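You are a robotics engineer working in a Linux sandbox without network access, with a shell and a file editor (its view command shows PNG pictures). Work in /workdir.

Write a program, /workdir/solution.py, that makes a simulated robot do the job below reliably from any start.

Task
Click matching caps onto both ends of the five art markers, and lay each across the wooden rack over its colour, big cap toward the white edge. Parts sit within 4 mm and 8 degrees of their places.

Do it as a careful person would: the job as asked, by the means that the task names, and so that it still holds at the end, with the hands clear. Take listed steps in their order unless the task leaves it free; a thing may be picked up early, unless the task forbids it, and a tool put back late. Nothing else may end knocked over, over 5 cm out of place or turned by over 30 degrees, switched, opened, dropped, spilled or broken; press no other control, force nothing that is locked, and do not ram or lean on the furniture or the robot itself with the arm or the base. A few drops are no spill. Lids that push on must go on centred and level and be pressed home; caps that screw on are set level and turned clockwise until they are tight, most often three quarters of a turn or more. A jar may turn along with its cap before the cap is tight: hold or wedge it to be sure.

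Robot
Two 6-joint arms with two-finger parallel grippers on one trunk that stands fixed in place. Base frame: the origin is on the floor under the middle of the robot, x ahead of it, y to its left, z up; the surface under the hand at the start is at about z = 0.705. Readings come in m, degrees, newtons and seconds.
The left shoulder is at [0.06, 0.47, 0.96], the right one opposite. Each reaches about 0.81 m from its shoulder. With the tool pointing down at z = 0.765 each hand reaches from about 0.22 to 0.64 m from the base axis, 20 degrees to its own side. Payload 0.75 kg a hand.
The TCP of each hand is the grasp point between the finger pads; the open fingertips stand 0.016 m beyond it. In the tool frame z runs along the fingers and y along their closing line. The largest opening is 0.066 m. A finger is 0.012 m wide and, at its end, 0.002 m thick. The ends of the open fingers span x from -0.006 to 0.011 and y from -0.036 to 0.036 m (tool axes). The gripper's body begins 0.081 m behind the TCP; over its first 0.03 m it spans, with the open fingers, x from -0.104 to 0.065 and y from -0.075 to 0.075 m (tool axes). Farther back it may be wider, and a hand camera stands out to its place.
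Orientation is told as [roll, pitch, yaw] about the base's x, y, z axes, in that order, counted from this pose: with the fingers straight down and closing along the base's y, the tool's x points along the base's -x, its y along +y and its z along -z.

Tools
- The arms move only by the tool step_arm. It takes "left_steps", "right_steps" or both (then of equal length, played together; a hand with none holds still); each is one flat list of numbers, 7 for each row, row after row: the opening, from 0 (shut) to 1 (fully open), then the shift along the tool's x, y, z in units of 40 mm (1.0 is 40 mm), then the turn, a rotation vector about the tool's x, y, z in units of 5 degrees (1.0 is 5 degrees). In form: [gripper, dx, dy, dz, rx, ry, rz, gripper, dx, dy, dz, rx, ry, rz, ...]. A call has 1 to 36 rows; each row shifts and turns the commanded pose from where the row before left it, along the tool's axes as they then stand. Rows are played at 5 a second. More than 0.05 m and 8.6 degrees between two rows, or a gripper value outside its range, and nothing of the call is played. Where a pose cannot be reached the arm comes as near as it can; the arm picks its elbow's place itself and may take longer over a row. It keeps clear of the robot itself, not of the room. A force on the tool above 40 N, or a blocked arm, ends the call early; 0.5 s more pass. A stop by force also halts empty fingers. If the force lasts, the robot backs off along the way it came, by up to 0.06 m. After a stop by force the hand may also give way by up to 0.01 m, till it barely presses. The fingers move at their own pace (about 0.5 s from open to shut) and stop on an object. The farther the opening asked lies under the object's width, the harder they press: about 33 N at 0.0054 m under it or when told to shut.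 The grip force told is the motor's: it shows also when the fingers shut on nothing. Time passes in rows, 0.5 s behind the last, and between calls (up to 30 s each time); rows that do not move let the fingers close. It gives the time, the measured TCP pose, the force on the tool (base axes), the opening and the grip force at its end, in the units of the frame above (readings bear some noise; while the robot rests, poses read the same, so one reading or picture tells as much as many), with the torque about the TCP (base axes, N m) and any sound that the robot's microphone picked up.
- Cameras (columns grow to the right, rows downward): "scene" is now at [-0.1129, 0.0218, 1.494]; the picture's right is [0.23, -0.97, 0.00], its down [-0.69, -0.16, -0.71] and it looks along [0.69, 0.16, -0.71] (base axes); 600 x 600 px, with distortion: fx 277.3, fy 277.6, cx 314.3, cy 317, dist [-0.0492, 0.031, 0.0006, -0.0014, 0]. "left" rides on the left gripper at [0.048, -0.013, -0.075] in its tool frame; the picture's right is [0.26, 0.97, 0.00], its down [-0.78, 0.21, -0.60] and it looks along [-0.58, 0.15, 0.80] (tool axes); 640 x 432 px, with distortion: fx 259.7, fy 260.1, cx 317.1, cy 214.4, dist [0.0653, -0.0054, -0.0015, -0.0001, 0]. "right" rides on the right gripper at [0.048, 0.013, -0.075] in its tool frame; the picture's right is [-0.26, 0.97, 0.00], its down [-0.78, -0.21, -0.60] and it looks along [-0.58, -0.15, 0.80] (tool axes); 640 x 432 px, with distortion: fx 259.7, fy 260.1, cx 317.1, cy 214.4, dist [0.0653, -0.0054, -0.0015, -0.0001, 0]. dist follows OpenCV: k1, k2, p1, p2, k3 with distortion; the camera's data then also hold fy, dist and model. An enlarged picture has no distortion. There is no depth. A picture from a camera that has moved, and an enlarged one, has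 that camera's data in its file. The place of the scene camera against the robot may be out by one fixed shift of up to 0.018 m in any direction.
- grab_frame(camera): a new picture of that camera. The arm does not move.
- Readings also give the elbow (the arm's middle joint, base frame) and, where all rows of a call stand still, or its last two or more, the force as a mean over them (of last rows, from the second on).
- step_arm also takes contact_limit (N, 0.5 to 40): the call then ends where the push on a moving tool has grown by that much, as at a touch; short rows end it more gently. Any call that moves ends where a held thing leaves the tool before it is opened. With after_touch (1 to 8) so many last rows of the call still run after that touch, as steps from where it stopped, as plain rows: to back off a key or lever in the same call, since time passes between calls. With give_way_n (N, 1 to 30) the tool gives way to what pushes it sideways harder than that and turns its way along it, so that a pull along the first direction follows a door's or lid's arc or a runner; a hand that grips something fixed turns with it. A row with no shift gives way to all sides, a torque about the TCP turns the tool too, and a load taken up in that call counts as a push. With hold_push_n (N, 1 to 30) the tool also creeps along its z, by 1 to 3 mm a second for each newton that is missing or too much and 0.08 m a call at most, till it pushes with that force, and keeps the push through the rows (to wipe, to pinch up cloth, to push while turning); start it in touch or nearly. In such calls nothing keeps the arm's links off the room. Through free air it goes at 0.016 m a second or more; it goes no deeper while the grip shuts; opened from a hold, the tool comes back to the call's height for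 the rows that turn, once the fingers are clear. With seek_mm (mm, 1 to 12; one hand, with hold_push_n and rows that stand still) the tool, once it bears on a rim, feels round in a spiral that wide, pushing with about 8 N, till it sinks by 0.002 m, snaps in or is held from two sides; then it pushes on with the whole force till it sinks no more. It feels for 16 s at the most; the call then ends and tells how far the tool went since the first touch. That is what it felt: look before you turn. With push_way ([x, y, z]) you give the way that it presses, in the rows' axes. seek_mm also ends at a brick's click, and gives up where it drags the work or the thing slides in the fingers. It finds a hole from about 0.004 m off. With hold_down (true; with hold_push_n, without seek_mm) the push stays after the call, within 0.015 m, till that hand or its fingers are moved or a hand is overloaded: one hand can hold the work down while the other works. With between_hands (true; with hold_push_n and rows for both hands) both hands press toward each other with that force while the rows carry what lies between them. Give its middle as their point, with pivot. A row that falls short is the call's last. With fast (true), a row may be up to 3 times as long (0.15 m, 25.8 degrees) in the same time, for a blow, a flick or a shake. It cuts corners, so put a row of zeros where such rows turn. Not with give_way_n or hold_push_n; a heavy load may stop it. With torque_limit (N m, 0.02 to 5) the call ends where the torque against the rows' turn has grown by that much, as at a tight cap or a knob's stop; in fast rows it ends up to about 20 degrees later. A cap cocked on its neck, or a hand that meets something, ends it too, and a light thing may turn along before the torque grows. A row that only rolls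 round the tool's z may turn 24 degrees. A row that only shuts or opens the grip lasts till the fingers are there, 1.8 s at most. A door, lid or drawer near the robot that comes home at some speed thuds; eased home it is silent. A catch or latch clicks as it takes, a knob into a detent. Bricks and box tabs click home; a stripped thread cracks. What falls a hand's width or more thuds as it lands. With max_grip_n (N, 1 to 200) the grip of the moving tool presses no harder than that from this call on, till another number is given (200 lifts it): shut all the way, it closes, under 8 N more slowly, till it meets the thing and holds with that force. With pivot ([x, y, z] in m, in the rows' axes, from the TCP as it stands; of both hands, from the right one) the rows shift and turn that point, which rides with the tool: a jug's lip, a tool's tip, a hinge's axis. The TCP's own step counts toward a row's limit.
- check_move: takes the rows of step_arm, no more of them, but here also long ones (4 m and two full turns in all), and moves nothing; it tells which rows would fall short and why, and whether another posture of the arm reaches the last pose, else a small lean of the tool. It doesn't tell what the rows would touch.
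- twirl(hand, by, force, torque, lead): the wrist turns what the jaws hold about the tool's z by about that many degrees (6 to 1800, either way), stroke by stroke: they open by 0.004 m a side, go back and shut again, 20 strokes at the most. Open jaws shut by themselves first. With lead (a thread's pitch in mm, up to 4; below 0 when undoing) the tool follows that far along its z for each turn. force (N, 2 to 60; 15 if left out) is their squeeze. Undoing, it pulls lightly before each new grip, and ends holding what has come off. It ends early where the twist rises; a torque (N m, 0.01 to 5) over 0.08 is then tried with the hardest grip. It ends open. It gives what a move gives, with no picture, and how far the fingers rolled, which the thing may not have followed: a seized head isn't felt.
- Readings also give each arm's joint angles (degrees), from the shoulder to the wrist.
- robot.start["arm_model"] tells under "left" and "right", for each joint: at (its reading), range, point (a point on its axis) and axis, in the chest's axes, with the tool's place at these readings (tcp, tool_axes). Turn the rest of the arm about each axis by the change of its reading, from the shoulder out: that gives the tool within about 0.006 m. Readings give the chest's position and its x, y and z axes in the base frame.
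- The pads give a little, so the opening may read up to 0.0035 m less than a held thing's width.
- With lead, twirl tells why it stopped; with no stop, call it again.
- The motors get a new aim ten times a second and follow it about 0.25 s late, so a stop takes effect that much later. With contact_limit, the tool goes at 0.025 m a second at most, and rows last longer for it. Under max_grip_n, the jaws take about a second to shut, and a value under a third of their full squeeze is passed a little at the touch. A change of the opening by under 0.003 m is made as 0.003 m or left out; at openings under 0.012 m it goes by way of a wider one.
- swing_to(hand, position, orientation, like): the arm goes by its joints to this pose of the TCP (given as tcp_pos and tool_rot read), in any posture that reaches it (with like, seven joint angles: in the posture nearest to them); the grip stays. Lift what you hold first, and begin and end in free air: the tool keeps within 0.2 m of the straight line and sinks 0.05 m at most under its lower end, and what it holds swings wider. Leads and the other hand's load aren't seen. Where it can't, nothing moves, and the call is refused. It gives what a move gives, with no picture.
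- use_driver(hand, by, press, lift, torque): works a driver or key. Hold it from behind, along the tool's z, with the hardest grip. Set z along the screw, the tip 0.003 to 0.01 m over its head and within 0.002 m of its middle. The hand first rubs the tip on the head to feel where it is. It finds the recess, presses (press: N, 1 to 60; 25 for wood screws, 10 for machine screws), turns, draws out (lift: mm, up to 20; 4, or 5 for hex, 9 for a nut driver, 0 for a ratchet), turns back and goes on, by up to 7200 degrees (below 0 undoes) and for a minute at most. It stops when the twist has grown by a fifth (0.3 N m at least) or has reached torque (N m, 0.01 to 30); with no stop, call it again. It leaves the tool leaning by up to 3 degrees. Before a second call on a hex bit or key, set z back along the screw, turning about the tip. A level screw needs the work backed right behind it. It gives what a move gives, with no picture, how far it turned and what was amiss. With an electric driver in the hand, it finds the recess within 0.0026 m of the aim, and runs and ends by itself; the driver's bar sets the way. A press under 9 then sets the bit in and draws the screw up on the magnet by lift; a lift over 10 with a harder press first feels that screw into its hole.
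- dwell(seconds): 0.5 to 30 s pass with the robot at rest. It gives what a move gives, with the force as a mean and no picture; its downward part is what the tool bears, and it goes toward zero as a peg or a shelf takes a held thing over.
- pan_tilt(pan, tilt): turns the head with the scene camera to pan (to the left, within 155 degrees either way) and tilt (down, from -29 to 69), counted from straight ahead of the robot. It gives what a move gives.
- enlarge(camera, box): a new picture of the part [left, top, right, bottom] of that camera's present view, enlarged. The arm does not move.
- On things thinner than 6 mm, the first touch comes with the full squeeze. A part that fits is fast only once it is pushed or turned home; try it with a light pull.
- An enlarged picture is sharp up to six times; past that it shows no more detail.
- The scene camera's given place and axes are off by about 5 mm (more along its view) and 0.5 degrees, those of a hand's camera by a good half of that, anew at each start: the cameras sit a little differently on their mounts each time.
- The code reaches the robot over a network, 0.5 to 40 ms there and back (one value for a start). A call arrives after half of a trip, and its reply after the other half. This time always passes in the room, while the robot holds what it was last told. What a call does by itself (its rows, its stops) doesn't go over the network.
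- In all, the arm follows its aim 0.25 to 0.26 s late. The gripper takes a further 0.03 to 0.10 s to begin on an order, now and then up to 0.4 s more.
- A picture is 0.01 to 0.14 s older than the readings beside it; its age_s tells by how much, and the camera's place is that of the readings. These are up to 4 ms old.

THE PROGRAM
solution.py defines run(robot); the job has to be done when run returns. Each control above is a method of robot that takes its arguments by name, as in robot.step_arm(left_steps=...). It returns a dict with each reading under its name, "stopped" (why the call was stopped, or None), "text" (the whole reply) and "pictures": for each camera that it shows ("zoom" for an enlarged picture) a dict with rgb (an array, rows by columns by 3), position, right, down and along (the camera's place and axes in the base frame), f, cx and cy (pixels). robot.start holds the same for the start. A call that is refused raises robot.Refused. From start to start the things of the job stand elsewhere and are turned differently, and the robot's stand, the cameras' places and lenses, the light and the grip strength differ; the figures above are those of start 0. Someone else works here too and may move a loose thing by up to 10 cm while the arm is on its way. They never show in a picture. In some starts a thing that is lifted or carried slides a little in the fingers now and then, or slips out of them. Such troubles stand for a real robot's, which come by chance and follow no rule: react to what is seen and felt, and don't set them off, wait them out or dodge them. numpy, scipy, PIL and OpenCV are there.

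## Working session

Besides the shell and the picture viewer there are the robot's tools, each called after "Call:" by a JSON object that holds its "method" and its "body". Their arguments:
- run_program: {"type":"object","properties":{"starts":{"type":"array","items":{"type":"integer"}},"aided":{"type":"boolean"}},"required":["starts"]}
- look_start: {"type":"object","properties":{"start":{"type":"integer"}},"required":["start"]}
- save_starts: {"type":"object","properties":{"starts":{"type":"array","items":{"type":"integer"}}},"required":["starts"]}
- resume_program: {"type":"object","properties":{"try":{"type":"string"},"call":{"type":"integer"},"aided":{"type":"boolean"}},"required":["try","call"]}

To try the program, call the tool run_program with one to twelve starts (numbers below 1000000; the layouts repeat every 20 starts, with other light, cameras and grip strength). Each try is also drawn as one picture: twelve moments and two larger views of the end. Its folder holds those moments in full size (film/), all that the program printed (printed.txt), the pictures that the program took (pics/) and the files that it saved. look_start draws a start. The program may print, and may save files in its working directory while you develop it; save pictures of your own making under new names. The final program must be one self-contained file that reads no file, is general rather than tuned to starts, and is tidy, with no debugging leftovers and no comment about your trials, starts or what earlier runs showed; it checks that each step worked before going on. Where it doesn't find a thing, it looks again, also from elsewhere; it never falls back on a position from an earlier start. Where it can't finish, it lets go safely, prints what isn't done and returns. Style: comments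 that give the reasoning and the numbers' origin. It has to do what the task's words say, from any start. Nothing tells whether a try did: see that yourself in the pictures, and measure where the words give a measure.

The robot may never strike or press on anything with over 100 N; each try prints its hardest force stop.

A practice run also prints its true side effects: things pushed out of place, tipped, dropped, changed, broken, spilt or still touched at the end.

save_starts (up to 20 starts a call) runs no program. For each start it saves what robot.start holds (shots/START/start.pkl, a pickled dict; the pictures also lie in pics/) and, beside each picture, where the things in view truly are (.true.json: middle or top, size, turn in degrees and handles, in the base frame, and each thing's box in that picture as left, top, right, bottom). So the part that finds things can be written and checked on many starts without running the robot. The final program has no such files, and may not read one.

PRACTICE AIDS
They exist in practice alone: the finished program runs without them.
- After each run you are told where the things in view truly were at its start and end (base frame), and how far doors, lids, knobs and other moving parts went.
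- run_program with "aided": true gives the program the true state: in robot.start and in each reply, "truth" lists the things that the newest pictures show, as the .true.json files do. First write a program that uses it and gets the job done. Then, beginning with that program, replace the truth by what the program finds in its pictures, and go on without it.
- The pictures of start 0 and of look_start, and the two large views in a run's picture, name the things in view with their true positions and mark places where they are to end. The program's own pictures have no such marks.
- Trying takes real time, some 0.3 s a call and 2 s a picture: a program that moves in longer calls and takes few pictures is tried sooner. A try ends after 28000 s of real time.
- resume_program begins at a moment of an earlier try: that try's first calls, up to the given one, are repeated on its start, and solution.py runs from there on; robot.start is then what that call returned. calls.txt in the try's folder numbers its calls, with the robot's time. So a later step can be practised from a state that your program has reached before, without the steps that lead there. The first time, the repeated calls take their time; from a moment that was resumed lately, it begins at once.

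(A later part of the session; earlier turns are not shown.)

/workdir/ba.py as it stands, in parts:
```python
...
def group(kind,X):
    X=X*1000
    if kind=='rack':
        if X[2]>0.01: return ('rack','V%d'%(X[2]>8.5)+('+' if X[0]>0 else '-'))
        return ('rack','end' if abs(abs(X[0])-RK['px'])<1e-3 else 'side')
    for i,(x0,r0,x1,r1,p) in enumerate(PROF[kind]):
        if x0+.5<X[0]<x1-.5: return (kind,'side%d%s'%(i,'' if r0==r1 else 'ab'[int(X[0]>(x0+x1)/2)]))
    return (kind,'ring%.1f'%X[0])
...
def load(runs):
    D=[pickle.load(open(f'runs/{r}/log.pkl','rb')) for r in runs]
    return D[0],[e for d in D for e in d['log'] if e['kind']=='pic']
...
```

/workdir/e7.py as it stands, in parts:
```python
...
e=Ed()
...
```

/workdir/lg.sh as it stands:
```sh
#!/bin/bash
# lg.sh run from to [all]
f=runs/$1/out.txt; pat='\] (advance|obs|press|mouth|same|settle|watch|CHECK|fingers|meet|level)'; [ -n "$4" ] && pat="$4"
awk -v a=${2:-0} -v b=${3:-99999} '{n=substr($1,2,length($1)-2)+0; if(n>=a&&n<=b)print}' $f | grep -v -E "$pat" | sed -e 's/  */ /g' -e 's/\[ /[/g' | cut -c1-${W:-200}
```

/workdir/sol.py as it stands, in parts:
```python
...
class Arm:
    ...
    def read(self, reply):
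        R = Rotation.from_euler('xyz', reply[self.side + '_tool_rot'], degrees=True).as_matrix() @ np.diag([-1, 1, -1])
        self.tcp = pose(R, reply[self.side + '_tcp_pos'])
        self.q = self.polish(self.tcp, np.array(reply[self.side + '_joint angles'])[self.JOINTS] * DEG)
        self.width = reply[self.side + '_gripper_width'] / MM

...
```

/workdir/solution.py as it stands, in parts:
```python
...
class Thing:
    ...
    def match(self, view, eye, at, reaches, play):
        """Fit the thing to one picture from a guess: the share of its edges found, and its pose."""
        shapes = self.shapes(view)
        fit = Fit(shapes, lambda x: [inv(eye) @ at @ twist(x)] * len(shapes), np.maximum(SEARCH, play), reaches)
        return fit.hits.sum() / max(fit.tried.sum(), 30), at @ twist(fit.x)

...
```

```bash
cd /workdir && sed -n 1180,1550p sol.py
```

```text
    def lay_down(self, arm):
        """Lay what a hand holds on a free spot of the mat that suits whoever needs it next."""
        thing, (low, high), options = arm.holds, self.mat, []
        taker = self.right if thing.kind in END else self.left if len(thing.has) < 2 else self.other(arm)
        to_squeeze = self.to_squeeze(thing)
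        around = [other for other in self.loose() if other.pose is not None]
        for x, y, yaw in product(np.linspace(low[0], high[0], 9), np.linspace(low[1], high[1], 31), range(0, 360, 30)):
            place = shift(x, y, MAT + REST[thing.kind] * MM) @ turn(z=yaw * DEG)
            points = apply(place, thing.axis(2))
            if np.maximum(low - points, points - high)[:, :2].max() > 10 * MM:
                continue
            points = apply(place, thing.axis(15) * (1.35 if to_squeeze else 1))
            gap = min(other.distance(points) for other in around)
            if gap > 14 * MM:
                now = self.strain(arm, hand_at(place, arm.grip, 0)) / 4
                later = self.pokes(place)[0] if to_squeeze else self.strain(taker, hand_at(place, grip_for(thing.kind, 1, 0), 0)) / 4
                options.append((min(now, 5) + min(later, HARD) + max(35 - gap / MM, 0) ** 2 / 100
                                + norm(place[:3, 3] - arm.hand()[:3, 3]), place))
        strain, roll, place = min(((rank + strain, roll, place) for rank, place in sorted(options, key=first)[:30]
                                   for strain, roll in [self.berth(arm, place, arm.grip)]), key=first, default=(np.inf, 0, 0))
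        trace('lay_down', str(thing), len(options), strain, roll / DEG, strain < np.inf and (place[:3, 3], place[:2, 0]))
        if strain == np.inf:
            raise Trouble(f'there is no room to lay the {thing} down')
        self.hover(arm, place, roll)
        self.move({arm: hand_at(shift(z=0.035) @ place, arm.grip, roll)}, rest=1)
        self.observe([self.wrist_view(arm)], [arm])
        self.put(arm, place, roll, 1)
        self.make_room(arm)

    def empty_hands(self):
        for arm in self.arms:
            if arm.holds:
                self.lay_down(arm)

    def find_slot(self, arm, low, place):
        """Look at the rack from just above a slot, or with the hand leant where that hides the slot."""
        patch = apply(place, np.array([[-PATCH_X, 0, -SEATED], [PATCH_X, 0, -SEATED]]) * MM)
        floor = apply(low, arm.outline())[:, 2].min()
        leant = [low @ turn(y=lean * DEG) for lean in (-35, -20, 15, 30, 45)]
        stations = [low] + [shift(z=max(0.025, floor - apply(H, arm.outline())[:, 2].min())) @ H for H in leant]

        def cost(H):
            return self.strain(arm, H) / 4 + 20 * (not arm.sees(H, patch)) + norm(between(low, H)[3:])
        for H in sorted(stations, key=cost)[:3]:
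            if cost(H) < np.inf:
                self.move({arm: H}, rest=1)
                with suppress(Trouble):
                    return self.sight(arm, self.rack) @ slot(arm.holds.colour)
        raise Trouble('the rack is not where it was')

    def shelve(self, arm):
        marker = arm.holds
        place = self.rack.pose @ slot(marker.colour)
        strain, roll = self.berth(arm, place, arm.grip)
        trace('shelve', arm.side, strain, roll / DEG)
        if strain > HARD:
            self.lay_down(arm)
            raise Trouble(f'the {marker} cannot be put on the rack with this grasp')
        self.hover(arm, place, roll)
        low = hand_at(shift(z=0.035) @ place, arm.grip, roll)
        place = self.find_slot(arm, low, place)
        if norm(between(low, arm.hand())[3:]) > 10 * DEG:
            self.move({arm: hand_at(shift(z=0.035) @ place, arm.grip, roll)}, speed=15 * MM, rest=1)
            self.observe([self.wrist_view(arm)], [arm])
        self.rack.has.add(marker.colour)
        marker.shelved += 1
        self.put(arm, place, roll, 2.5)

    # ------------------------------------------------------------ capping

    def offset(self, left=None, right=None):
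        """The cap's mouth against the marker's end: gap to home, two shifts and two tilts."""
        kind = self.right.holds.kind
        end = self.left.hand(left) @ self.left.grip @ seat(kind)
        mouth = inv(end) @ self.right.hand(right) @ self.right.grip @ shift(HALF[kind] * MM)
        return np.r_[mouth[:3, 3], -mouth[1:3, 0]]

    def advance(self, gap, stray=1.8):
        """Bring the cap onto the marker's axis at this gap (mm); tell whether it got there."""
        scale = np.array([0.3 * MM, 0.1 * MM, 0.1 * MM, 0.2 * DEG, 0.2 * DEG])
        for _ in range(4):
            self.correct(self.arms, lambda left, right: (self.offset(left, right) - [gap * MM, 0, 0, 0, 0]) / scale)
            off = self.offset() / MM
            self.gap = off[0]
            trace('advance', gap, off[:3], self.offset()[3:] / DEG)
            if abs(off[0] - gap) < 2.5 and norm(off[1:3]) < stray:
                return True
        return off[0] - gap < 4

    def watch(self, afresh=False):
        """Measure cap against marker in three pictures. After a long move, what lies about first gives each hand's lean."""
        end = self.left.hand() @ self.left.grip @ seat(self.right.holds.kind)
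        views = [self.wrist_view(arm) for arm in self.arms] + [self.close_up(end[:3, 3])]
        if afresh:
            self.observe(views, self.arms)
            trace('stage', self.offset()[:3] / MM, self.offset()[3:] / DEG)
        for arm in self.arms:
            arm.loosen((2.5 if afresh else 1) * MM)
        self.observe(views, self.arms, lying=False)
        self.gap = self.offset()[0] / MM
        trace('watch', self.offset()[:3] / MM, self.offset()[3:] / DEG)

    def meet(self):
        """Bring marker and cap into line in the air, the hands rolled apart, where both arms can push well."""
        kind, options = self.right.holds.kind, []
        for x, y, yaw in product((0.39, 0.36, 0.33, 0.3), (0, -0.04, 0.04), range(-30, 31, 10)):
            end = shift(x, y, 0.8) @ turn(z=yaw * DEG)
            cap = end @ turn(x=45 * DEG) @ shift((NIB[kind] + 25 + HALF[kind]) * MM) @ turn(z=np.pi)
            hands = {self.left: end @ turn(x=-48 * DEG) @ inv(seat(kind)) @ inv(self.left.grip), self.right: cap @ inv(self.right.grip)}
            cost = sum(self.effort(arm, H) for arm, H in hands.items()) + ((x - 0.39) / 0.08) ** 2 + (y / 0.06) ** 2 + (yaw / 12) ** 2
            options.append((cost, hands, x, y, yaw))
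        cost, hands, *spot = min(options, key=first)
        trace('meet', round(cost, 1), spot)
        self.travel({arm: shift(0, 0.07 * arm.outward, 0.02) @ H for arm, H in hands.items()})
        self.move(hands, speed=12 * MM, rest=1)
        for arm, H in hands.items():
            self.settle(arm, H, (4, 4, 4))
        if not any(marker.has for marker in self.markers):
            self.watch(afresh=True)
        self.advance(NIB[kind] + 15, 4)

    def slide_on(self):
        kind = self.right.holds.kind
        self.advance(NIB[kind] + 7)
        self.watch(afresh=True)
        self.advance(NIB[kind] + 4, 1.2)
        for gaps in (np.linspace(NIB[kind] + 1, NIB[kind] - 5, 3), np.linspace(NIB[kind] - 6, GUIDE[kind], 5)):
            if not all(self.advance(gap) for gap in gaps):
                return False
            self.watch()
        return True

    def draw_off(self):
        for gap in np.linspace(self.offset()[0] / MM, NIB[self.right.holds.kind] + 7, 4)[1:]:
            self.advance(gap, 4)

    def push(self, arm, point, force):
        """The change of an arm's aim that makes it push with this force at this point, by the joints' springs."""
        return arm.chain(arm.q)[1].T @ np.r_[force, np.cross(point - arm.hand()[:3, 3], force)] / arm.STIFFNESS

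    def press(self):
        """Push cap and marker together, ever harder, until they click or slide. Tell whether the cap is at its seat."""
        end, seated = self.left.hand() @ self.left.grip @ seat(self.right.holds.kind), None
        for force, more in zip(FORCES, np.diff(FORCES, prepend=0)):
            self.drive({arm: arm.aim + self.push(arm, end[:3, 3], end[:3, 0] * more * arm.outward) for arm in self.arms},
                       speed=3 * MM, rest=1)
            self.gap = self.offset()[0] / MM
            trace('press', force, self.offset()[:3] / MM, self.offset()[3:] / DEG, self.reply['left_contact_force'], self.reply['right_contact_force'])
            if seated is None and force >= 12:
                seated = self.gap
            if self.snaps or (seated is not None and (seated > 4 or self.gap < seated - 3.5)):
                break
        self.relax()
        return self.snaps or seated < 4

    def regrip(self, grip):
        """Take the seated cap anew: that frees it of side loads, so all the fingers' friction goes into the push."""
        self.watch()
        self.jaws(self.right, RELEASE)
        self.right.grip = grip
        self.advance(0.5, 1)
        self.jaws(self.right, 0)

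    def click(self):
        """Put the cap in the right hand on the marker in the left. Both hands then hold the marker."""
        left, right = self.arms
        marker, cap, grip = left.holds, right.holds, right.grip
        self.meet()
        self.snaps, fresh = 0, False
        for _ in range(5):
            try:
                if not ((self.gap < GUIDE[cap.kind] + 3 or self.slide_on()) and self.press()):
                    self.draw_off()
                elif not (self.snaps or fresh):
                    self.regrip(grip)
                    fresh = True
                else:
                    break
            except Trouble as trouble:
                print(trouble)
                if self.snaps or not (left.holds and right.holds):
                    break
                self.gap = self.offset()[0] / MM
        trace('clicked', str(cap), self.snaps, fresh, round(self.gap, 1))
        if self.snaps or (left.holds and self.gap < (NIB[cap.kind] if right.holds else GUIDE[cap.kind])):
            marker.has.add(cap.kind)
            if not self.snaps:
                marker.slack.add(cap.kind)
            if right.holds:
                right.holds, right.grip = marker, marker_in(cap.kind, right.grip)
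            return
        if left.holds and right.holds:
            cap.mouth_seen = False
            self.recover()
            self.empty_hands()
        raise Trouble(f'the {cap} has not gone on')

    def squeeze(self, marker):
        """Click home caps that are too stiff for the fingers' friction: both hands push on the ends of the lying marker."""
        strain, plan = self.pokes(marker.pose)
        trace('squeeze', str(marker), strain, [(kind, round(roll / DEG)) for kind, roll in plan.values()])
        if strain > HARD / 2 and marker.rounds % 2:
            arm = min(self.arms, key=lambda arm: self.grasps(arm, marker)[0][0])
            self.fetch(arm, marker)
            return self.lay_down(arm)
        ends = {}
        for arm, (kind, roll) in plan.items():
            arm.opening = 0
            self.travel({arm: poke(shift(z=0.06) @ marker.pose @ face(kind) @ shift(-0.025), roll)})
            self.move({arm: poke(shift(z=0.025) @ marker.pose @ face(kind) @ shift(-0.02), roll)}, rest=1)
            ends[arm] = self.sight(arm, marker) @ face(kind)
        for gap, tolerance in ((15, (3, 2, 1.5)), (5, (2, 1, 1)), (0, (2, 1, 1))):
            for arm, (_, roll) in plan.items():
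                self.settle(arm, poke(ends[arm] @ shift(-gap * MM), roll), tolerance)
        self.snaps, marker.squeezed = 0, marker.squeezed + 1
        try:
            for more in np.diff(FORCES, prepend=0):
                aims = {}
                for arm, end in ends.items():
                    tip = (arm.hand() @ inv(poke(np.eye(4), 0)))[:3, 3]
                    stray = apply(inv(end), tip)[1:] / MM
                    trace('poke', arm.side, more, apply(inv(end), tip) / MM, self.reply[arm.side + '_contact_force'])
                    if norm(stray) > 8:
                        raise Trouble(f'the {marker} gives way sideways')
                    aims[arm] = arm.aim + self.push(arm, tip, end[:3, :3] @ np.r_[more, -0.5 * stray])
                self.drive(aims, speed=3 * MM, rest=1)
                if self.snaps >= len(marker.slack):
                    break
        finally:
            marker.slack = set(list(marker.slack)[self.snaps:])
            self.relax()
        for arm in self.arms:
            self.withdraw(arm)

    # ------------------------------------------------------------ the job

    def fetch(self, arm, thing, later=lambda grip: 0):
        """Pick a thing up with the grasp that is easiest now and later."""
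        self.make_room(self.other(arm))
        if not arm.knows_fingers or thing.play is ADRIFT or (thing.kind in END and not thing.mouth_seen):
            self.peek(arm, thing)
        strain, grip, roll = min(((now + min(later(grip), HARD), grip, roll) for now, grip, roll in self.grasps(arm, thing)), key=first)
        trace('plan', str(thing), arm.side, round(strain, 1), 'tilt', round(np.arcsin(grip[2, 0]) / DEG), 'way', round(grip[0, 0]), 'roll', round(roll / DEG))
        if strain == np.inf:
            raise Trouble(f'the {thing} is out of reach')
        self.pick(arm, thing, grip, roll)

    def relay(self, arm, thing):
        """Where the other arm reaches a thing much better, let it bring the thing over. Tell whether it did."""
        helper, strain = self.other(arm), self.grasps(arm, thing)[0][0]
        if strain < 12 or strain < self.grasps(helper, thing)[0][0] + 8:
            return False
        self.empty_hands()
        self.fetch(helper, thing)
        self.lay_down(helper)
        return True

    def finish(self, marker):
        """Take one marker from whatever state it is in to the rack."""
        left, right = self.arms
        caps = [self.caps[kind, marker.colour] for kind in END if kind not in marker.has]
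        for thing in [self.rack, marker] + caps:
            if thing in self.loose() and not thing.seen:
                self.search(thing)
        for arm, needs in ((left, [marker]), (right, caps or [marker])):
            if arm.holds and arm.holds not in needs:
                return self.lay_down(arm)
            if caps and any(self.relay(arm, thing) for thing in needs if thing is not arm.holds):
                return
        if self.to_squeeze(marker):
            return self.empty_hands() if left.holds or right.holds else self.squeeze(marker)
        place = self.rack.pose @ slot(marker.colour)

        def by_barrel(arm, grip):
            return self.berth(arm, place, grip, marker)[0]

        def by_cap(cap, grip):
            return HANDOVER + by_barrel(right, marker_in(cap.kind, grip))
        if not (caps or left.holds or right.holds):
            arm = min(self.arms, key=lambda arm: min(now + min(by_barrel(arm, grip), HARD) for now, grip, _ in self.grasps(arm, marker)))
            self.fetch(arm, marker, lambda grip: by_barrel(arm, grip))
        if caps and not right.holds:
            for cap in caps:
                if not cap.mouth_seen:
                    self.make_room(left)
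                    self.peek(right, cap)
        ease = {cap: np.inf if cap is right.holds else min(now + by_cap(cap, grip) for now, grip, _ in self.grasps(right, cap))
                for cap in caps}
        caps.sort(key=lambda cap: (cap is not right.holds, -ease[cap]))
        if caps and not left.holds:
            self.fetch(left, marker, lambda grip: min(by_barrel(left, grip), ease[caps[-1]]))
        for cap in caps:
            stay = by_barrel(left, left.grip) if cap is caps[-1] else 0
            if not right.holds:
                self.fetch(right, cap, lambda grip: min(stay, by_cap(cap, grip)) if stay > HANDOVER else 0)
            self.click()
            if not (left.holds and right.holds):
                raise Trouble(f'one hand has lost the {marker}')
            self.let_go(left if stay > HANDOVER + by_barrel(right, right.grip) and not marker.slack else right)
        if self.to_squeeze(marker):
            return self.lay_down(left)
        self.shelve(left if left.holds else right)

    def recover(self):
        """Bring both hands up into free air, and make the robot's aim known again by an absolute move."""
        if self.left.holds and self.left.holds is self.right.holds:
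            self.let_go(self.right)
        for arm in self.arms:
            if not arm.holds and arm.lowest() < 0.82:
                self.jaws(arm, RELEASE)
                self.withdraw(arm)
        self.make_room(*self.arms)
        for arm in self.arms:
            arm.aim = arm.q + arm.lead(arm.q)
            self.anchor(arm)

    def todo(self):
        return [marker for marker in self.markers if self.misfit(marker) > 1]

    def begin(self):
        for arm in self.arms:
            self.swing(arm, arm.solve(self.aside(arm)))
        self.first_look()

    def work(self):
        shaken = False
        for _ in range(6 * ROUNDS):
            try:
                if shaken:
                    self.recover()
                shaken = False
                self.survey()
                trace('checkpoint', self)
                todo = [marker for marker in self.todo() if marker.rounds < ROUNDS]
                if todo:
                    marker = max(todo, key=self.urgency)
                    marker.rounds += 1
                    self.finish(marker)
                elif self.left.holds or self.right.holds:
                    self.empty_hands()
                else:
                    return
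            except (Trouble, self.robot.Refused) as trouble:
                print(f'{trouble}: looking again')
                shaken = True

    def report(self):
        for marker in self.markers:
            faults = [f'its {kind} cap is not on' for kind in END if kind not in marker.has]
            faults += [f'its {kind} cap was not heard to click' for kind in marker.slack]
            faults += ['it is not in its place on the rack'] * (marker in self.todo())
            print(f'{marker}: ' + ('not done: ' + ', '.join(faults) if faults else 'done'))

    def urgency(self, marker):
        """What is in hand comes first, then the far slots, so that the arm never leans over a marker that is done."""
        held = any(arm.holds and arm.holds.colour == marker.colour for arm in self.arms)
        return held, -(marker.rounds // 5), norm((self.rack.pose @ slot(marker.colour))[:3, 3] - self.left.points[1]) if self.rack.seen else 0


def run(robot):
    job = Job(robot)
    try:
        job.begin()
        job.work()
    except (Trouble, robot.Refused) as trouble:
        print(trouble)
    job.report()
```

```bash
cd /workdir && cp sol.py old/sol_e10.py && cat build.py && python3 build.py && wc -l solution.py && python3 -c "import ast;ast.parse(open('solution.py').read())" && grep -n "trace" solution.py | head; cat stub.py; cat dbg.py
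```

```text
"""Writes solution.py: sol.py without its trace lines."""
import re,sys
s=open('sol.py').read()
s=s.replace("def trace(*a, **k):\n    pass\n\n\n","")
s=''.join(l for l in s.splitlines(True) if not l.strip().startswith('trace(') and not l.rstrip().endswith('# dev'))
assert 'trace(' not in s.replace('np.trace(','')
compile(s,'solution.py','exec')
open(sys.argv[1] if len(sys.argv)>1 else 'solution.py','w').write(s)
1519 solution.py
1033:        if len(views) == 1 and np.trace(blocks[arms[0]][:3, :3]) > (6 * MM) ** 2:
import sys; sys.path.insert(0,'/workdir')
from dbg import *
def run(robot):
    d=Dbg(); j=Job(robot)
    try:
        j.begin()
        ck=d.check
        def check(job):
            ck(job)
            if d.n>1500: raise Done
        d.check=check
        j.work(); print('todo',[str(m) for m in j.todo()],[(str(m),m.slack) for m in j.markers if m.slack])
    except Done: print('CAPPED')
    finally: d.save(j)
import sol, pickle, cv2, numpy as np, os, time
from sol import *
np.set_printoptions(precision=2,suppress=True,linewidth=250)
class Dbg:
    def __init__(s,draw=True):
        s.out=open('out.txt','w'); s.log=[]; s.n=0; s.npic=0; s.draw=draw; os.makedirs('fits',exist_ok=True); sol.trace=s; sol.print=lambda *a:(s.p('PRINT',*a),print(*a))
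    def p(s,*a): print(f'[{s.n}]',*a,file=s.out,flush=True)
    def __call__(s,kind,*a):
        if kind=='call':
            j,c=a; s.n+=1; r=j.reply
            s.log.append(dict(n=s.n,kind='call',r={k:v for k,v in r.items() if k not in('pictures','truth')},aim={x.side:x.aim.copy() for x in j.arms},q={x.side:x.q.copy() for x in j.arms}))
            if r['stopped']: s.p('STOPPED',r['stopped'],extra(r))
            for k in r:
                if k=='heard': s.p('SOUND',r[k])
        elif kind=='picture':
            j,cam,pic,r=a; s.n+=1
            s.log.append(dict(n=s.n,kind='pic',cam=cam,pic={k:v for k,v in pic.items() if k!='rgb'},truth=r.get('truth'),hand={x.side:x.hand() for x in j.arms},eye={x.side:x.eye for x in j.arms},grip={x.side:x.grip for x in j.arms}))
        elif kind=='settle': s.p('settle',a[0].side,a[1],a[2][:3]/MM,a[2][3:]/DEG)
        elif kind=='observe':
            f,part,shapes,owners=a; sd=np.sqrt(np.diag(f.cov)); o=[]
            for k,sl in part.items():
                n=sl.stop-sl.start; u=np.r_[[MM]*3,[DEG]*3][:n]
                if isinstance(k,Arm): o.append(f'{k.side} {f.x[sl]/u} ')
                if n==5: o.append(f'<{k}> {f.x[sl]/u} '+' '.join(f'{sh[0].camera[0]}{h}/{t}' for sh,w,h,t in zip(shapes,owners,f.hits,f.tried) if w is k))
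            s.p('obs',*o,'hits',f.hits.sum(),f.tried.sum())
        elif kind=='checkpoint': s.check(a[0]); s.p('misfit',np.array([a[0].misfit(m) for m in a[0].markers]))
        elif kind=='locate':
            j,t,sh,at=a
            if at is None: s.p('locate',t,'NONE')
            else:
                mv=None if t.pose is None else between(t.pose,at)/UNITS
                s.p('locate' if (mv is None or len(sh)>1 or abs(mv).max()>4 or not t.seen) else 'same',t,np.round(sh,2),t.seen,at[:3,3]/MM,'moved',mv)
        elif kind=='fit':
            if s.draw and len(a[0])>1 and len(a[3].x)!=6: s.drawn=1; draw(f'fits/{s.n:03d}',*a)
        else: s.p(kind,*a)
    def check(s,job):
        r=job.robot; job.robot=None; pickle.dump(job,open(f'ck{s.n}.pkl','wb')); job.robot=r; s.p('CHECKPOINT')
    def resume(s,robot,run,n):
        j=pickle.load(open(f'/workdir/runs/{run}/ck{n}.pkl','rb')); j.robot=robot; s.n=n; return j
    def save(s,job): pickle.dump(dict(log=s.log,arms=job.arms,lying=job.lying(),head=job.head),open('log.pkl','wb'))
def draw(name,shapes,Ts,found,fit=None,sc=1.5):
    views=list({id(x[0]):x[0] for x in shapes}.values())
    for k,v in enumerate(views):
        im=cv2.resize(v.raw[...,::-1],None,fx=sc,fy=sc,interpolation=cv2.INTER_CUBIC).copy()
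        for (vv,ed,col),T,f in zip(shapes,Ts,found):
            if vv is not v: continue
            X=apply(T,ed(inv(T)[:3,3])[:,:3])
            for p in v.pixel(X[X[:,2]>0.02]):
                if np.abs(p).max()<5000: cv2.circle(im,tuple(np.round((p+.5)*sc-.5).astype(int)),1,(255,255,0),-1)
            for p in f[1]: cv2.circle(im,tuple(np.round((p+.5)*sc-.5).astype(int)),1,(0,0,255) if col!='red' else (0,255,255),-1)
        cv2.imwrite(name+('' if k==0 else f'_{k}')+'.jpg',im,[1,90])
def true_things(truth):
    tr={t['name']:t for t in truth}; out=[]
    def ly(t,yaw,z): return pose(rot([0,0,yaw*DEG]),[*t['centre'][:2],z])
    for c in HUE:
        t=tr.get(f'{c} art marker')
        if t: out.append(Thing('marker',c,ly(t,t['yaw']-5+180,.7215)@shift(-0.0175)))
        for k in('big','small'):
            t=tr.get(f'{k} {c} art marker cap')
            if t: out.append(Thing(k,c,ly(t,t['yaw']+(180 if k=='small' else 0),MAT+(.008 if k=='big' else .007))))
    t=tr['wooden marker rack']; out.append(Thing('rack',None,ly(t,t['yaw'],.724)@shift(-.007)))
    return out

import json
def load_pic(f):
    p=json.load(open(f[:-4]+'.json')); p['rgb']=cv2.imread(f)[...,::-1].copy(); return p

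def rel(j,kind=None):
    L,R=j.arms; kind=R.holds.kind; M=L.hand()@L.grip@turn(z=(kind=='small')*np.pi); C=R.hand()@R.grip@shift(HALF[kind]*MM)@turn(z=np.pi)
    p=apply(inv(M),C[:3,3]); a=M[:3,:3].T@C[:3,0]; B=R.hand()[:3,:3].T@M[:3,:3]
    return f'x {p[0]/MM:.1f} lat {(B@[0,p[1],p[2]])[1:]/MM} ang {(B@[0,a[1],a[2]])[1:]/DEG} gL {L.grip[:3,3]/MM} gR {R.grip[:3,3]/MM} pitch {L.grip[2,0]/DEG:.1f} {R.grip[2,0]/DEG:.1f}'
def extra(r): return [l for l in r['text'].split('\n') if not l.startswith(('left','right','chest','head','clock'))]

import glob
class Replay:
    """Feeds the logged replies of a run up to call N, then goes on with the live robot (if any)."""
    def __init__(s,robot,run,n0,N):
        s.live,s.n,s.N=robot,n0,N
        s.log={e['n']:e for e in pickle.load(open(f'/workdir/runs/{run}/log.pkl','rb'))['log']}
        pn=[n for n,e in s.log.items() if e['kind']=='pic']
        F=[f for f in sorted(glob.glob(f'/workdir/runs/{run}/pics/*.png'),key=lambda f:int(f.split('/')[-1].split('_')[0])) if not f.split('/')[-1].startswith('000')]
        s.files=dict(zip(pn,F[len(F)-len(pn):])); s.Refused=robot.Refused if robot else KeyError
    def __getattr__(s,name):
        def f(**k):
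            s.n+=1
            if s.n>s.N:
                if s.live is None: raise StopIteration
                return getattr(s.live,name)(**k)
            e=s.log[s.n]
            assert (e['kind']=='pic')==(name in('enlarge','grab_frame')),(s.n,name)
            if e['kind']=='call': return e['r']
            return {'pictures':{'x':{**e['pic'],'rgb':cv2.imread(s.files[s.n])[...,::-1].copy()}},'truth':e['truth']}
        return f
def replay(d,robot,run,N):
    n0=max(n for n in (int(f.split('/ck')[-1][:-4]) for f in glob.glob(f'/workdir/runs/{run}/ck*.pkl')) if n<=N)
    return d.resume(Replay(robot,run,n0,N),run,n0)
class Done(Exception): pass
```

Call:
{"method": "run_program", "body": {"starts": [30]}}

```text
start 30: the program ran to its end; ended at 1139 s after 765 calls; force stops 0; side effects: none; picture: runs/031_start30/film.png
truly, at the start (base frame, m): wooden marker rack middle [0.407, 0.012, 0.726], turned 0.0 degrees; red art marker middle [0.522, 0.195, 0.721], turned 78.0 degrees; yellow art marker middle [0.431, 0.19, 0.721], turned 88.0 degrees; green art marker middle [0.37, 0.175, 0.721], turned 79.0 degrees; blue art marker middle [0.579, 0.18, 0.721], turned 86.0 degrees; purple art marker middle [0.477, 0.17, 0.721], turned 83.0 degrees; big red art marker cap middle [0.47, -0.183, 0.722], turned 85.0 degrees; small red art marker cap middle [0.41, -0.291, 0.721], turned 104.0 degrees; big yellow art marker cap middle [0.364, -0.188, 0.722], turned 73.0 degrees; small yellow art marker cap middle [0.568, -0.295, 0.721], turned 81.0 degrees; big green art marker cap middle [0.572, -0.188, 0.722], turned 88.0 degrees; small green art marker cap middle [0.467, -0.3, 0.721], turned 85.0 degrees; big blue art marker cap middle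 [0.422, -0.203, 0.722], turned 94.0 degrees; small blue art marker cap middle [0.513, -0.285, 0.721], turned 99.0 degrees; big purple art marker cap middle [0.515, -0.198, 0.722], turned 69.0 degrees; small purple art marker cap middle [0.366, -0.297, 0.721], turned 89.0 degrees
truly, at the end (base frame, m): wooden marker rack middle [0.408, 0.012, 0.726], turned 0.0 degrees; red art marker middle [0.415, 0.076, 0.738], turned -90.0 degrees; yellow art marker middle [0.415, 0.044, 0.738], turned 108.0 degrees; green art marker middle [0.415, 0.012, 0.738], turned -90.0 degrees; blue art marker middle [0.414, -0.02, 0.738], turned 161.0 degrees; purple art marker middle [0.415, -0.052, 0.738], turned 90.0 degrees; big red art marker cap middle [0.463, 0.076, 0.738], turned 90.0 degrees; small red art marker cap middle [0.34, 0.076, 0.738], turned -90.0 degrees; big yellow art marker cap middle [0.463, 0.044, 0.738], turned 90.0 degrees; small yellow art marker cap middle [0.34, 0.044, 0.738], turned -90.0 degrees; big green art marker cap middle [0.463, 0.012, 0.738], turned 90.0 degrees; small green art marker cap middle [0.34, 0.012, 0.738], turned -90.0 degrees; big blue art marker cap middle [0.462, -0.02, 0.738], turned 90.0 degrees; small blue art marker cap middle [0.339, -0.02, 0.738], turned -90.0 degrees; big purple art marker cap middle [0.463, -0.052, 0.738], turned -89.0 degrees; small purple art marker cap middle [0.34, -0.052, 0.738], turned 90.0 degrees
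red marker: done
yellow marker: done
green marker: done
blue marker: done
purple marker: done
```

```bash
cd /workdir && cp solution.py old/solution_safe1.py && cp stub.py solution.py && cat > cf.py <<'E'
import glob,re,pickle,numpy as np,sys
for d in sorted(glob.glob('runs/02[2-9]_*')):
    try: L=open(d+'/out.txt').read().splitlines()
    except: continue
    try:
        log=pickle.load(open(d+'/log.pkl','rb'))['log']
        g={s:np.median([e['r'][s+'_grip_force'] for e in log if e['kind']=='call' and e['r'][s+'_grip_force']>10 and e['r'][s+'_gripper_width']>0.008] or [0]) for s in('left','right')}
    except Exception as e: g={}
    f=None;out=[];mx=0
    for l in L:
        m=re.match(r'\[\d+\] press ([\d.]+)',l)
        if m: f=float(m.group(1)); mx=max(mx,f)
        m=re.match(r'\[\d+\] clicked (\w+) (\w+) cap (\d) (\w+)',l)
        if m: out.append(f"{m.group(1)[0]}{m.group(2)[0]}:{f}{'' if m.group(3)!='0' else '!'}{'r' if m.group(4)=='True' else ''}"); mx=0
    print(d[5:],{k[0]:round(float(v),1) for k,v in g.items()},' '.join(out))
E
python3 cf.py; W=200 ./lg.sh 029_start7 335 440 'obs|settle|same' | head -70
```

```text
022_start12 {'l': 28.9, 'r': 29.0} 
023_start11 {'l': 28.0, 'r': 28.0} sr:22.5 br:24.0 by:18.0 sy:21.0 bg:22.5 sg:21.0 bb:16.5 sb:18.0 sp:18.0! sp:31.5!
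023_start13 {'l': 31.0, 'r': 31.0} sr:18.0 br:22.5 sy:19.5 by:22.5 sg:18.0 bg:21.0 sb:22.5 bb:21.0 sp:22.5 bp:18.0
023_start3 {'l': 31.0, 'r': 31.0} bp:21.0 sp:18.0 bb:22.5 sb:18.0 bg:18.0 sg:15.0 by:21.0 sy:18.0 br:18.0 sr:16.5
024_start11 {} 
025_start11 {'l': 28.0, 'r': 28.0} sr:21.0 br:27.0 by:18.0 sy:18.0 bg:22.5 sg:21.0 bb:16.5 sb:21.0 bp:19.5 sp:18.0
025_start12 {'l': 29.0, 'r': 29.0} sr:16.5 br:16.5 sy:22.5 by:19.5 sg:15.0 bg:12.0 sb:16.5 bb:25.5 sp:15.0 bp:21.0
025_start15 {'l': 32.0, 'r': 32.0} bp:16.5 sp:21.0 bb:19.5 sb:18.0 bg:24.0 sg:19.5 by:24.0 sy:16.5 br:18.0 sr:18.0
025_start17 {'l': 33.0, 'r': 33.0} bp:22.5 sp:18.0 bb:18.0 sb:21.0 bg:19.5 sg:19.5 by:24.0 sy:18.0 br:16.5r sr:24.0
025_start5 {'l': 30.0, 'r': 29.9} br:19.5 sr:19.5 by:15.0 sy:15.0 bg:18.0 sg:16.5 sb:15.0 bb:19.5 sp:16.5 bp:18.0
025_start9 {'l': 33.0, 'r': 33.0} br:18.0 sr:21.0 bp:19.5 sp:21.0 bb:15.0 sb:19.5 bg:25.5 sg:22.5 by:16.5 sy:16.5
026_start11 {} 
027_start11 {} 
028_start0 {'l': 33.0, 'r': 33.0} bp:18.0 sp:19.5 bb:16.5 sb:21.0 bg:21.0 sg:15.0 by:19.5 sy:22.5 br:18.0 sr:15.0
028_start1 {'l': 28.0, 'r': 28.0} bp:18.0 sp:21.0 bb:15.0 sb:21.0 bg:18.0 sg:21.0 by:19.5 sy:19.5 br:18.0 sr:19.5
028_start17 {'l': 33.0, 'r': 33.0} bp:21.0 sp:21.0 bb:18.0 sb:22.5 bg:19.5 sg:19.5 by:21.0 sy:16.5 br:16.5 sr:25.5
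028_start2 {'l': 24.0, 'r': 24.0} bp:22.5 sp:19.5 bb:22.5 sb:15.0 bg:18.0 sg:21.0 by:15.0 sy:15.0 br:16.5 sr:24.0
028_start4 {'l': 33.0, 'r': 33.0} bp:16.5 sp:15.0 bb:16.5 sb:16.5 bg:24.0 sg:16.5 by:25.5 sy:18.0 br:19.5 sr:16.5
028_start9 {'l': 33.0, 'r': 33.0} bp:18.0 sp:19.5 bb:15.0 sb:21.0 bg:22.5 sg:22.5 by:18.0 sy:15.0 br:19.5 sr:21.0
029_start0 {'l': 33.0, 'r': 33.0} bp:15.0 sp:19.5 bb:15.0 sb:19.5 bg:22.5 sg:15.0 by:18.0 sy:21.0 br:18.0 sr:15.0
029_start1 {'l': 28.0, 'r': 28.0} bp:21.0 sp:21.0 bb:12.0 sb:22.5 bg:18.0 sg:19.5 by:19.5 sy:19.5 br:22.5 sr:19.5
029_start17 {'l': 33.0, 'r': 33.0} bp:22.5 sp:21.0 bb:19.5 sb:19.5 bg:19.5 sg:18.0 by:24.0 sy:16.5 br:18.0 sr:22.5
029_start6 {'l': 33.0, 'r': 33.0} bp:19.5 sp:16.5 bb:18.0 sb:18.0 bg:18.0 sg:24.0 by:18.0 sy:21.0 br:22.5 sr:15.0
029_start7 {'l': 30.0, 'r': 30.0} sr:15.0 br:19.5 sy:15.0 by:18.0 sg:24.0!r sb:15.0 bb:19.5 sp:15.0 bp:15.0
029_start8 {'l': 26.0, 'r': 26.0} bp:27.0 sp:16.5 bb:24.0 sb:24.0r bg:18.0 sg:18.0 br:21.0 sr:16.5 by:18.0 sy:18.0
[335] advance 32 [32.34 0.26 -0.54] [-0.03 -0.08]
[338] stage [34.27 2.16 -0.93] [-1.63 -0.16]
[338] watch [34.05 2.06 -0.95] [-0.87 -0.19]
[339] advance 29 [28.46 0.24 0.48] [-0.24 0.07]
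[340] advance 26.0 [25.2 -0.7 -0.95] [0.27 -0.13]
[341] advance 23.0 [23.9 0.09 0.1 ] [-0.07 -0.21]
[342] advance 20.0 [19.4 0.5 0.53] [0.11 0. ]
[345] watch [19.25 0.48 0.61] [0.96 -0.29]
[346] advance 19.0 [18.53 -0. -0.03] [0.4 -0.32]
[347] advance 16.25 [17.18 0.63 0.46] [-0.18 -0.07]
[348] advance 13.5 [13.46 0.1 -0.45] [0.18 0.04]
[349] advance 10.75 [10.75 0.01 -0.45] [-0.09 -0.12]
[350] advance 8.0 [10.07 0.05 -0.18] [-0.16 -0.06]
[353] watch [9.99 -0.34 -0.1 ] [0.55 -0.43]
[354] press 3.0 [0.96 -0.21 0.08] [0.6 -0.35] [3.9, -3.2, -2.4] [2.8, 0.1, 0.5]
[355] press 6.0 [0.92 -0.29 0.05] [0.83 -0.7 ] [-3.2, -2.3, -1.4] [-0.2, -5.6, -0.7]
[356] press 9.0 [0.69 -0.33 -0.27] [0.27 -0.87] [-8.9, 0.8, -1.4] [7.2, -0.8, -0.9]
[357] press 12.0 [0.63 -0.28 -0.54] [0.7 -0.85] [-8.6, -3.0, -1.1] [13.2, 1.2, -0.3]
[358] press 15.0 [0.59 -0.89 -0.16] [0.47 -0.51] [-16.0, 0.6, 0.3] [14.6, 0.8, -1.1]
[359] press 16.5 [0.5 -0.78 -0.15] [0.53 -0.43] [-16.1, 1.2, -0.9] [19.4, 3.3, -1.3]
[360] press 18.0 [0.29 -0.42 -0.36] [0.33 -0.66] [-20.3, 1.2, -1.6] [19.6, 2.8, -1.8]
[361] press 19.5 [-0.02 0.15 -0.78] [0.2 -0.66] [-19.9, 0.8, 0.0] [9.9, -6.7, 0.6]
[362] press 21.0 [-0.12 0.08 -0.85] [0.2 -0.66] [-21.0, 0.2, -1.8] [24.5, 4.2, -0.7]
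[363] press 22.5 [-1.34 1.05 -0.94] [-0.07 -0.81] [-20.6, -1.9, 0.3] [16.4, -4.3, 0.2]
[364] press 24.0 [-1.61 0.47 -1. ] [0.06 -0.8 ] [-26.0, 1.0, -1.2] [31.5, 8.0, -0.9]
[365] press 25.5 [-4.44 1.75 -2.88] [-0.03 -1.36] [-23.0, -1.0, -2.6] [17.2, -5.0, -0.4]
[369] watch [1.11 0.13 0.04] [0.63 1.92]
[371] advance 0.5 [0.52 -2.11 1.48] [-0.56 0.55]
[372] advance 0.5 [0.74 -1.78 0.98] [-0.2 0.34]
[373] advance 0.5 [1.18 -1.56 0.81] [-0.27 0.27]
[374] advance 0.5 [0.61 0.64 0.48] [-0.1 0.01]
[376] press 3.0 [-0.35 1.25 0.13] [-0.33 -0.71] [-3.9, 2.5, -1.1] [9.2, 4.9, 0.7]
[377] press 6.0 [-0.54 1.21 -0.06] [0.06 -0.4 ] [-12.6, 5.4, -1.2] [14.0, 6.9, -0.3]
[378] press 9.0 [-0.53 1.61 -1.24] [-0.48 -0.85] [-8.6, 0.7, -1.2] [10.3, 1.6, -0.1]
[379] press 12.0 [-0.62 1.51 -1.27] [-0.21 -0.7 ] [-17.8, 3.4, -2.0] [18.4, 4.2, 0.0]
[380] press 15.0 [-1.14 2.53 -2.43] [-0.58 -1.14] [-17.2, 4.7, 1.3] [16.0, 0.8, 0.4]
[381] press 16.5 [-1.21 2.13 -2.5 ] [-0.4 -0.91] [-18.8, 4.5, -1.7] [16.7, -1.4, 1.1]
[382] press 18.0 [-2.14 3.32 -2.89] [-0.7 -1.28] [-17.4, 1.9, 0.6] [20.5, 0.0, 0.7]
[383] press 19.5 [-2.85 3.24 -2.51] [-0.51 -1.07] [-24.1, 2.7, -0.9] [20.9, -0.1, 0.3]
[384] press 21.0 [-3.28 2.95 -2.68] [-0.37 -1.2 ] [-21.2, 1.6, -0.1] [23.7, 0.9, 0.6]
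[385] press 22.5 [-3.89 2.35 -2.75] [-0.33 -0.99] [-26.2, 4.7, -0.2] [25.4, 1.5, 1.0]
[386] press 24.0 [-6.44 2.97 -4.06] [-0.5 -1.99] [-23.0, 2.2, -0.1] [21.6, -3.7, 1.1]
[387] clicked small green cap 0 True -6.4
[394] plan big green cap right 1.5 tilt 15 way 1 roll -10
[398] sight big green cap 1.0 [0.27 0.44 0. -0. -0. -0.15]
[404] meet 0.8 [0.36, -0.04, 0]
[405] PRINT left hand out of reach, approached as far as the arm can: looking again
[413] stances 0.79 0.59
[413] locate blue marker [0.34 0.02 0.02 0.01 0.02 0.13 0.12 0.01 0.01] False [519.03 313.23 721.49] moved [0.11 0.01 -0. -0. -0. -0.14]
[413] locate purple marker [0.14 0.02 0.02 0.01 0.02 0.13 0.12 0.01 0.01] False [416.45 302.94 721.49] moved [-0.77 -0.06 0. 0. -0. 0.23]
[413] CHECKPOINT
[413] misfit [0.63 0.39 inf inf inf]
[413] meet 0.8 [0.36, -0.04, 0]
[414] PRINT left hand out of reach, approached as far as the arm can: looking again
[419] stances 0.79 0.59
[419] locate blue marker [0.33 0.02 0.02 0.02 0.02 0. 0. 0.13 0.12] False [519.02 313.23 721.49] moved [0.11 -0. 0. 0. 0. -0.06]
[419] locate purple marker [0.09 0.02 0.02 0.02 0.02 0. 0. 0.13 0.12] False [560.29 -471.21 721.5 ] moved [778.66 111.64 -0. 0. 0. 82.33]
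[419] CHECKPOINT
[419] misfit [0.6 0.38 inf inf inf]
[419] meet 0.8 [0.36, -0.04, 0]
[420] PRINT left hand out of reach, approached as far as the arm can: looking again
[425] stances 0.79 0.59
[425] locate blue marker [0.33 0.03 0.05 0.02 0.02 0. 0. 0.01 0.02] False [519.03 313.26 721.49] moved [0.08 0. 0. 0. 0. -0.04]
[425] locate purple marker [0.06 0.03 0.05 0.02 0.02 0. 0. 0.01 0.02] False [416. 302.01 721.49] moved [0.14 -0.55 -0. 0. 0. -1.68]
[425] CHECKPOINT
[425] misfit [0.62 0.38 inf inf inf]
[425] meet 0.8 [0.36, -0.04, 0]
[426] PRINT left hand out of reach, approached as far as the arm can: looking again
[431] stances 0.79 0.6
[431] locate blue marker [0.33 0.1 0.1 0.01 0.01 0.02 0.02 0.11 0.11] False [519.02 313.27 721.49] moved [0.07 -0. 0. 0. 0. -0.04]
```

```bash
cd /workdir && cat ed.py && cat mkres.py && cat rk.py rs.py | head -60 && ls shots | head -30 && ls shots/0 && ls runs | tail -15
```

```text
class Ed:
    def __init__(s,f='sol.py'): s.f=f; s.s=open(f).read()
    def rep(s,a,b,n=1):
        assert s.s.count(a)==n,(a,s.s.count(a)); s.s=s.s.replace(a,b)
    def cut(s,a,b,new):
        i=s.s.index(a); j=s.s.index(b,i) if b else len(s.s); s.s=s.s[:i]+new+s.s[j:]
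    def save(s): open(s.f,'w').write(s.s)
# mkres.py run N : solution.py that replays a run's log up to call N and goes on live
import sys
run,N=sys.argv[1],int(sys.argv[2]); cap=int(sys.argv[3]) if len(sys.argv)>3 else N+400
open('solution.py','w').write(f'''import sys; sys.path.insert(0,'/workdir')
from dbg import *
def run(robot):
    d=Dbg(); j=replay(d,robot,'{run}',{N}); ck=d.check; sv=Job.survey; first=[1]
    def survey(self):
        if first: first.pop()
        else: sv(self)
    Job.survey=survey
    def check(job):
        ck(job)
        if d.n>{cap}: raise Done
    d.check=check
    try:
        j.work(); print('todo',[str(m) for m in j.todo()],[(str(m),m.slack) for m in j.markers if m.slack])
    except Done: print('CAPPED')
    finally: d.save(j)
''')
from dbg import *
def pics(run):
    log=pickle.load(open(f'runs/{run}/log.pkl','rb'))['log']; P=[e for e in log if e['kind']=='pic']
    F=[f for f in sorted(glob.glob(f'runs/{run}/pics/*.png'),key=lambda f:int(f.split('/')[-1].split('_')[0])) if not f.split('/')[-1].startswith('000')]
    return {e['n']:(e,f) for e,f in zip(P,F[len(F)-len(P):])}
def view(e,f): return View({**e['pic'],'rgb':cv2.imread(f)[...,::-1].copy()},e['cam'])
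def ck(run,n):
    k=max(m for m in (int(g.split('/ck')[-1][:-4]) for g in glob.glob(f'runs/{run}/ck*.pkl')) if m<=n); return pickle.load(open(f'runs/{run}/ck{k}.pkl','rb'))
if __name__=='__main__':
  ims=[]
  for run in ('025_start15','025_start12','023_start3','025_start5','025_start11','025_start17'):
    P=pics(run); j=ck(run,20); best=[]
    for n,(e,f) in P.items():
        if e['cam']=='scene' or n>140 or n<20: continue
        eye=e['hand'][e['cam']]@e['eye'][e['cam']]; T=inv(eye)@j.rack.pose; v=view(e,f)
        c=apply(T,np.array([[0,0,0],[50*MM,0,0],[-40*MM,0,0]]))
        if c[:,2].min()<.03 or not v.inside(v.pixel(c)).all(): continue
        sh=j.rack.shapes(v); fit=Fit(sh,lambda x:[T@twist(x)]*5,np.r_[[8*MM]*3,[2*DEG]*3],(14,8,5,3,2))
        best.append((fit.hits.sum(),n,T@twist(fit.x),v))
    if not best: continue
    h,n,T,v=max(best,key=first); print(run,n,h,inv(T)[:3,3]/MM)
    x,y=np.meshgrid(np.arange(-50,65,.25),np.arange(95,-95,-.25)); im=sample(v.raw,v.pixel(apply(T,np.dstack([x,y,0*x])*MM)))[...,::-1]
    im=np.clip(im*(200/np.percentile(im,97)),0,255).astype(np.uint8).copy()
    for X in range(-50,65,10): cv2.line(im,((X+50)*4,0),((X+50)*4,14),(0,255,255),1); cv2.putText(im,str(X),((X+50)*4-8,26),0,.35,(0,255,255),1)
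    for Y in range(-90,91,10): cv2.line(im,(0,(95-Y)*4),(14,(95-Y)*4),(0,255,255),1); cv2.putText(im,str(Y),(16,(95-Y)*4+4),0,.35,(0,255,255),1)
    ims.append(im)
  cv2.imwrite('m.png',np.hstack(ims[:4]))
from rk import *
import sol
res={}
def meas(v,T,tag,rack):
    eye=inv(T)[:3,3]; sg=np.sign(eye[0]); side='near' if eye[0]>.033 else 'far' if eye[0]<-.033 else 'mid'; acc={}
    for _,ed,c in rack.shapes(v):
        X,p,n,w,_=find_edges(v,T,ed(eye),c,3)
        if not len(X): continue
        ray=np.c_[(p-v.centre)/v.f,np.ones(len(p))]@T[:3,:3]; Q=(eye-ray*(eye[2]-X[:,2:])/ray[:,2:])/MM; X=X/MM; D=Q-X
        px=np.sum((v.pixel(apply(T,X*MM))-p)*n,1)*norm(eye)/v.f/MM
        if c is None: cl={'out':abs(X[:,0]-sol.STRIP_OUT)<.01,'in':abs(X[:,0]-sol.STRIP_IN)<.01,'end':abs(abs(X[:,1])-STRIP_Y)<.01}
        else: cl={'farend':abs(X[:,0]+sg*22)<.01,'nearend':abs(X[:,0]-sg*22)<.01,'notch':X[:,2]>1,'long':(X[:,2]<1)&(abs(X[:,0])<21.9)}
        for k,m in cl.items(): acc.setdefault(k,[]).extend(px[m])
    for k,a in acc.items():
        if len(a)>6: res.setdefault((tag,side,k),[]).append(round(float(np.median(a)),1))
def scene(run,n0=None):
    P=pics(run); j=ck(run,n0 or 20); j=j if j.rack.pose is not None else ck(run,190)
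    ns=sorted(n for n in P if P[n][0]['cam']=='scene' and n<=(n0 or 9999)); ns=ns[-3:] if n0 else ns[:3]
    tiles=[{**P[n][0]['pic'],'rgb':cv2.imread(P[n][1])[...,::-1].copy()} for n in ns]
    j.picture=lambda *a,it=iter(tiles):next(it); return P,j,j.overview()
if __name__=='__main__':
  for run in sorted(glob.glob('runs/025*')+glob.glob('runs/023*')):
    run=run[5:]; P,j,v=scene(run); rack=j.rack; rack.has=set(); T=inv(j.head)@rack.pose
    fit=Fit(rack.shapes(v),lambda x:[T@twist(x)]*6,np.maximum(SEARCH,np.array([1,1,.1,3,2,1])*UNITS),(5,3,2)); meas(v,T@twist(fit.x),'scene',rack); print(run,fit.x/UNITS,fit.hits,fit.tried)
    for n,(e,f) in P.items():
        if e['cam']=='scene' or n>140 or n<20: continue
        eye=e['hand'][e['cam']]@e['eye'][e['cam']]; T=inv(eye)@rack.pose
        if norm(T[:3,3])>.25: continue
        v=view(e,f); fit=Fit(rack.shapes(v),lambda x:[T@twist(x)]*6,np.r_[[8*MM]*3,[2*DEG]*3],(14,8,5,3,2))
        if fit.hits[:5].sum()>120 and fit.hits[5]>40: meas(v,T@twist(fit.x),'wrist',rack)
  for k in sorted(res): print(k,round(np.median(res[k]),2),res[k][:14])
0
1
10
11
12
13
14
15
16
17
18
19
2
3
4
5
6
7
8
9
pics
start.pkl
027_start11
028_start0
028_start1
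028_start17
028_start2
028_start4
028_start9
029_start0
029_start1
029_start17
029_start6
029_start7
029_start8
030_start7
031_start30
```

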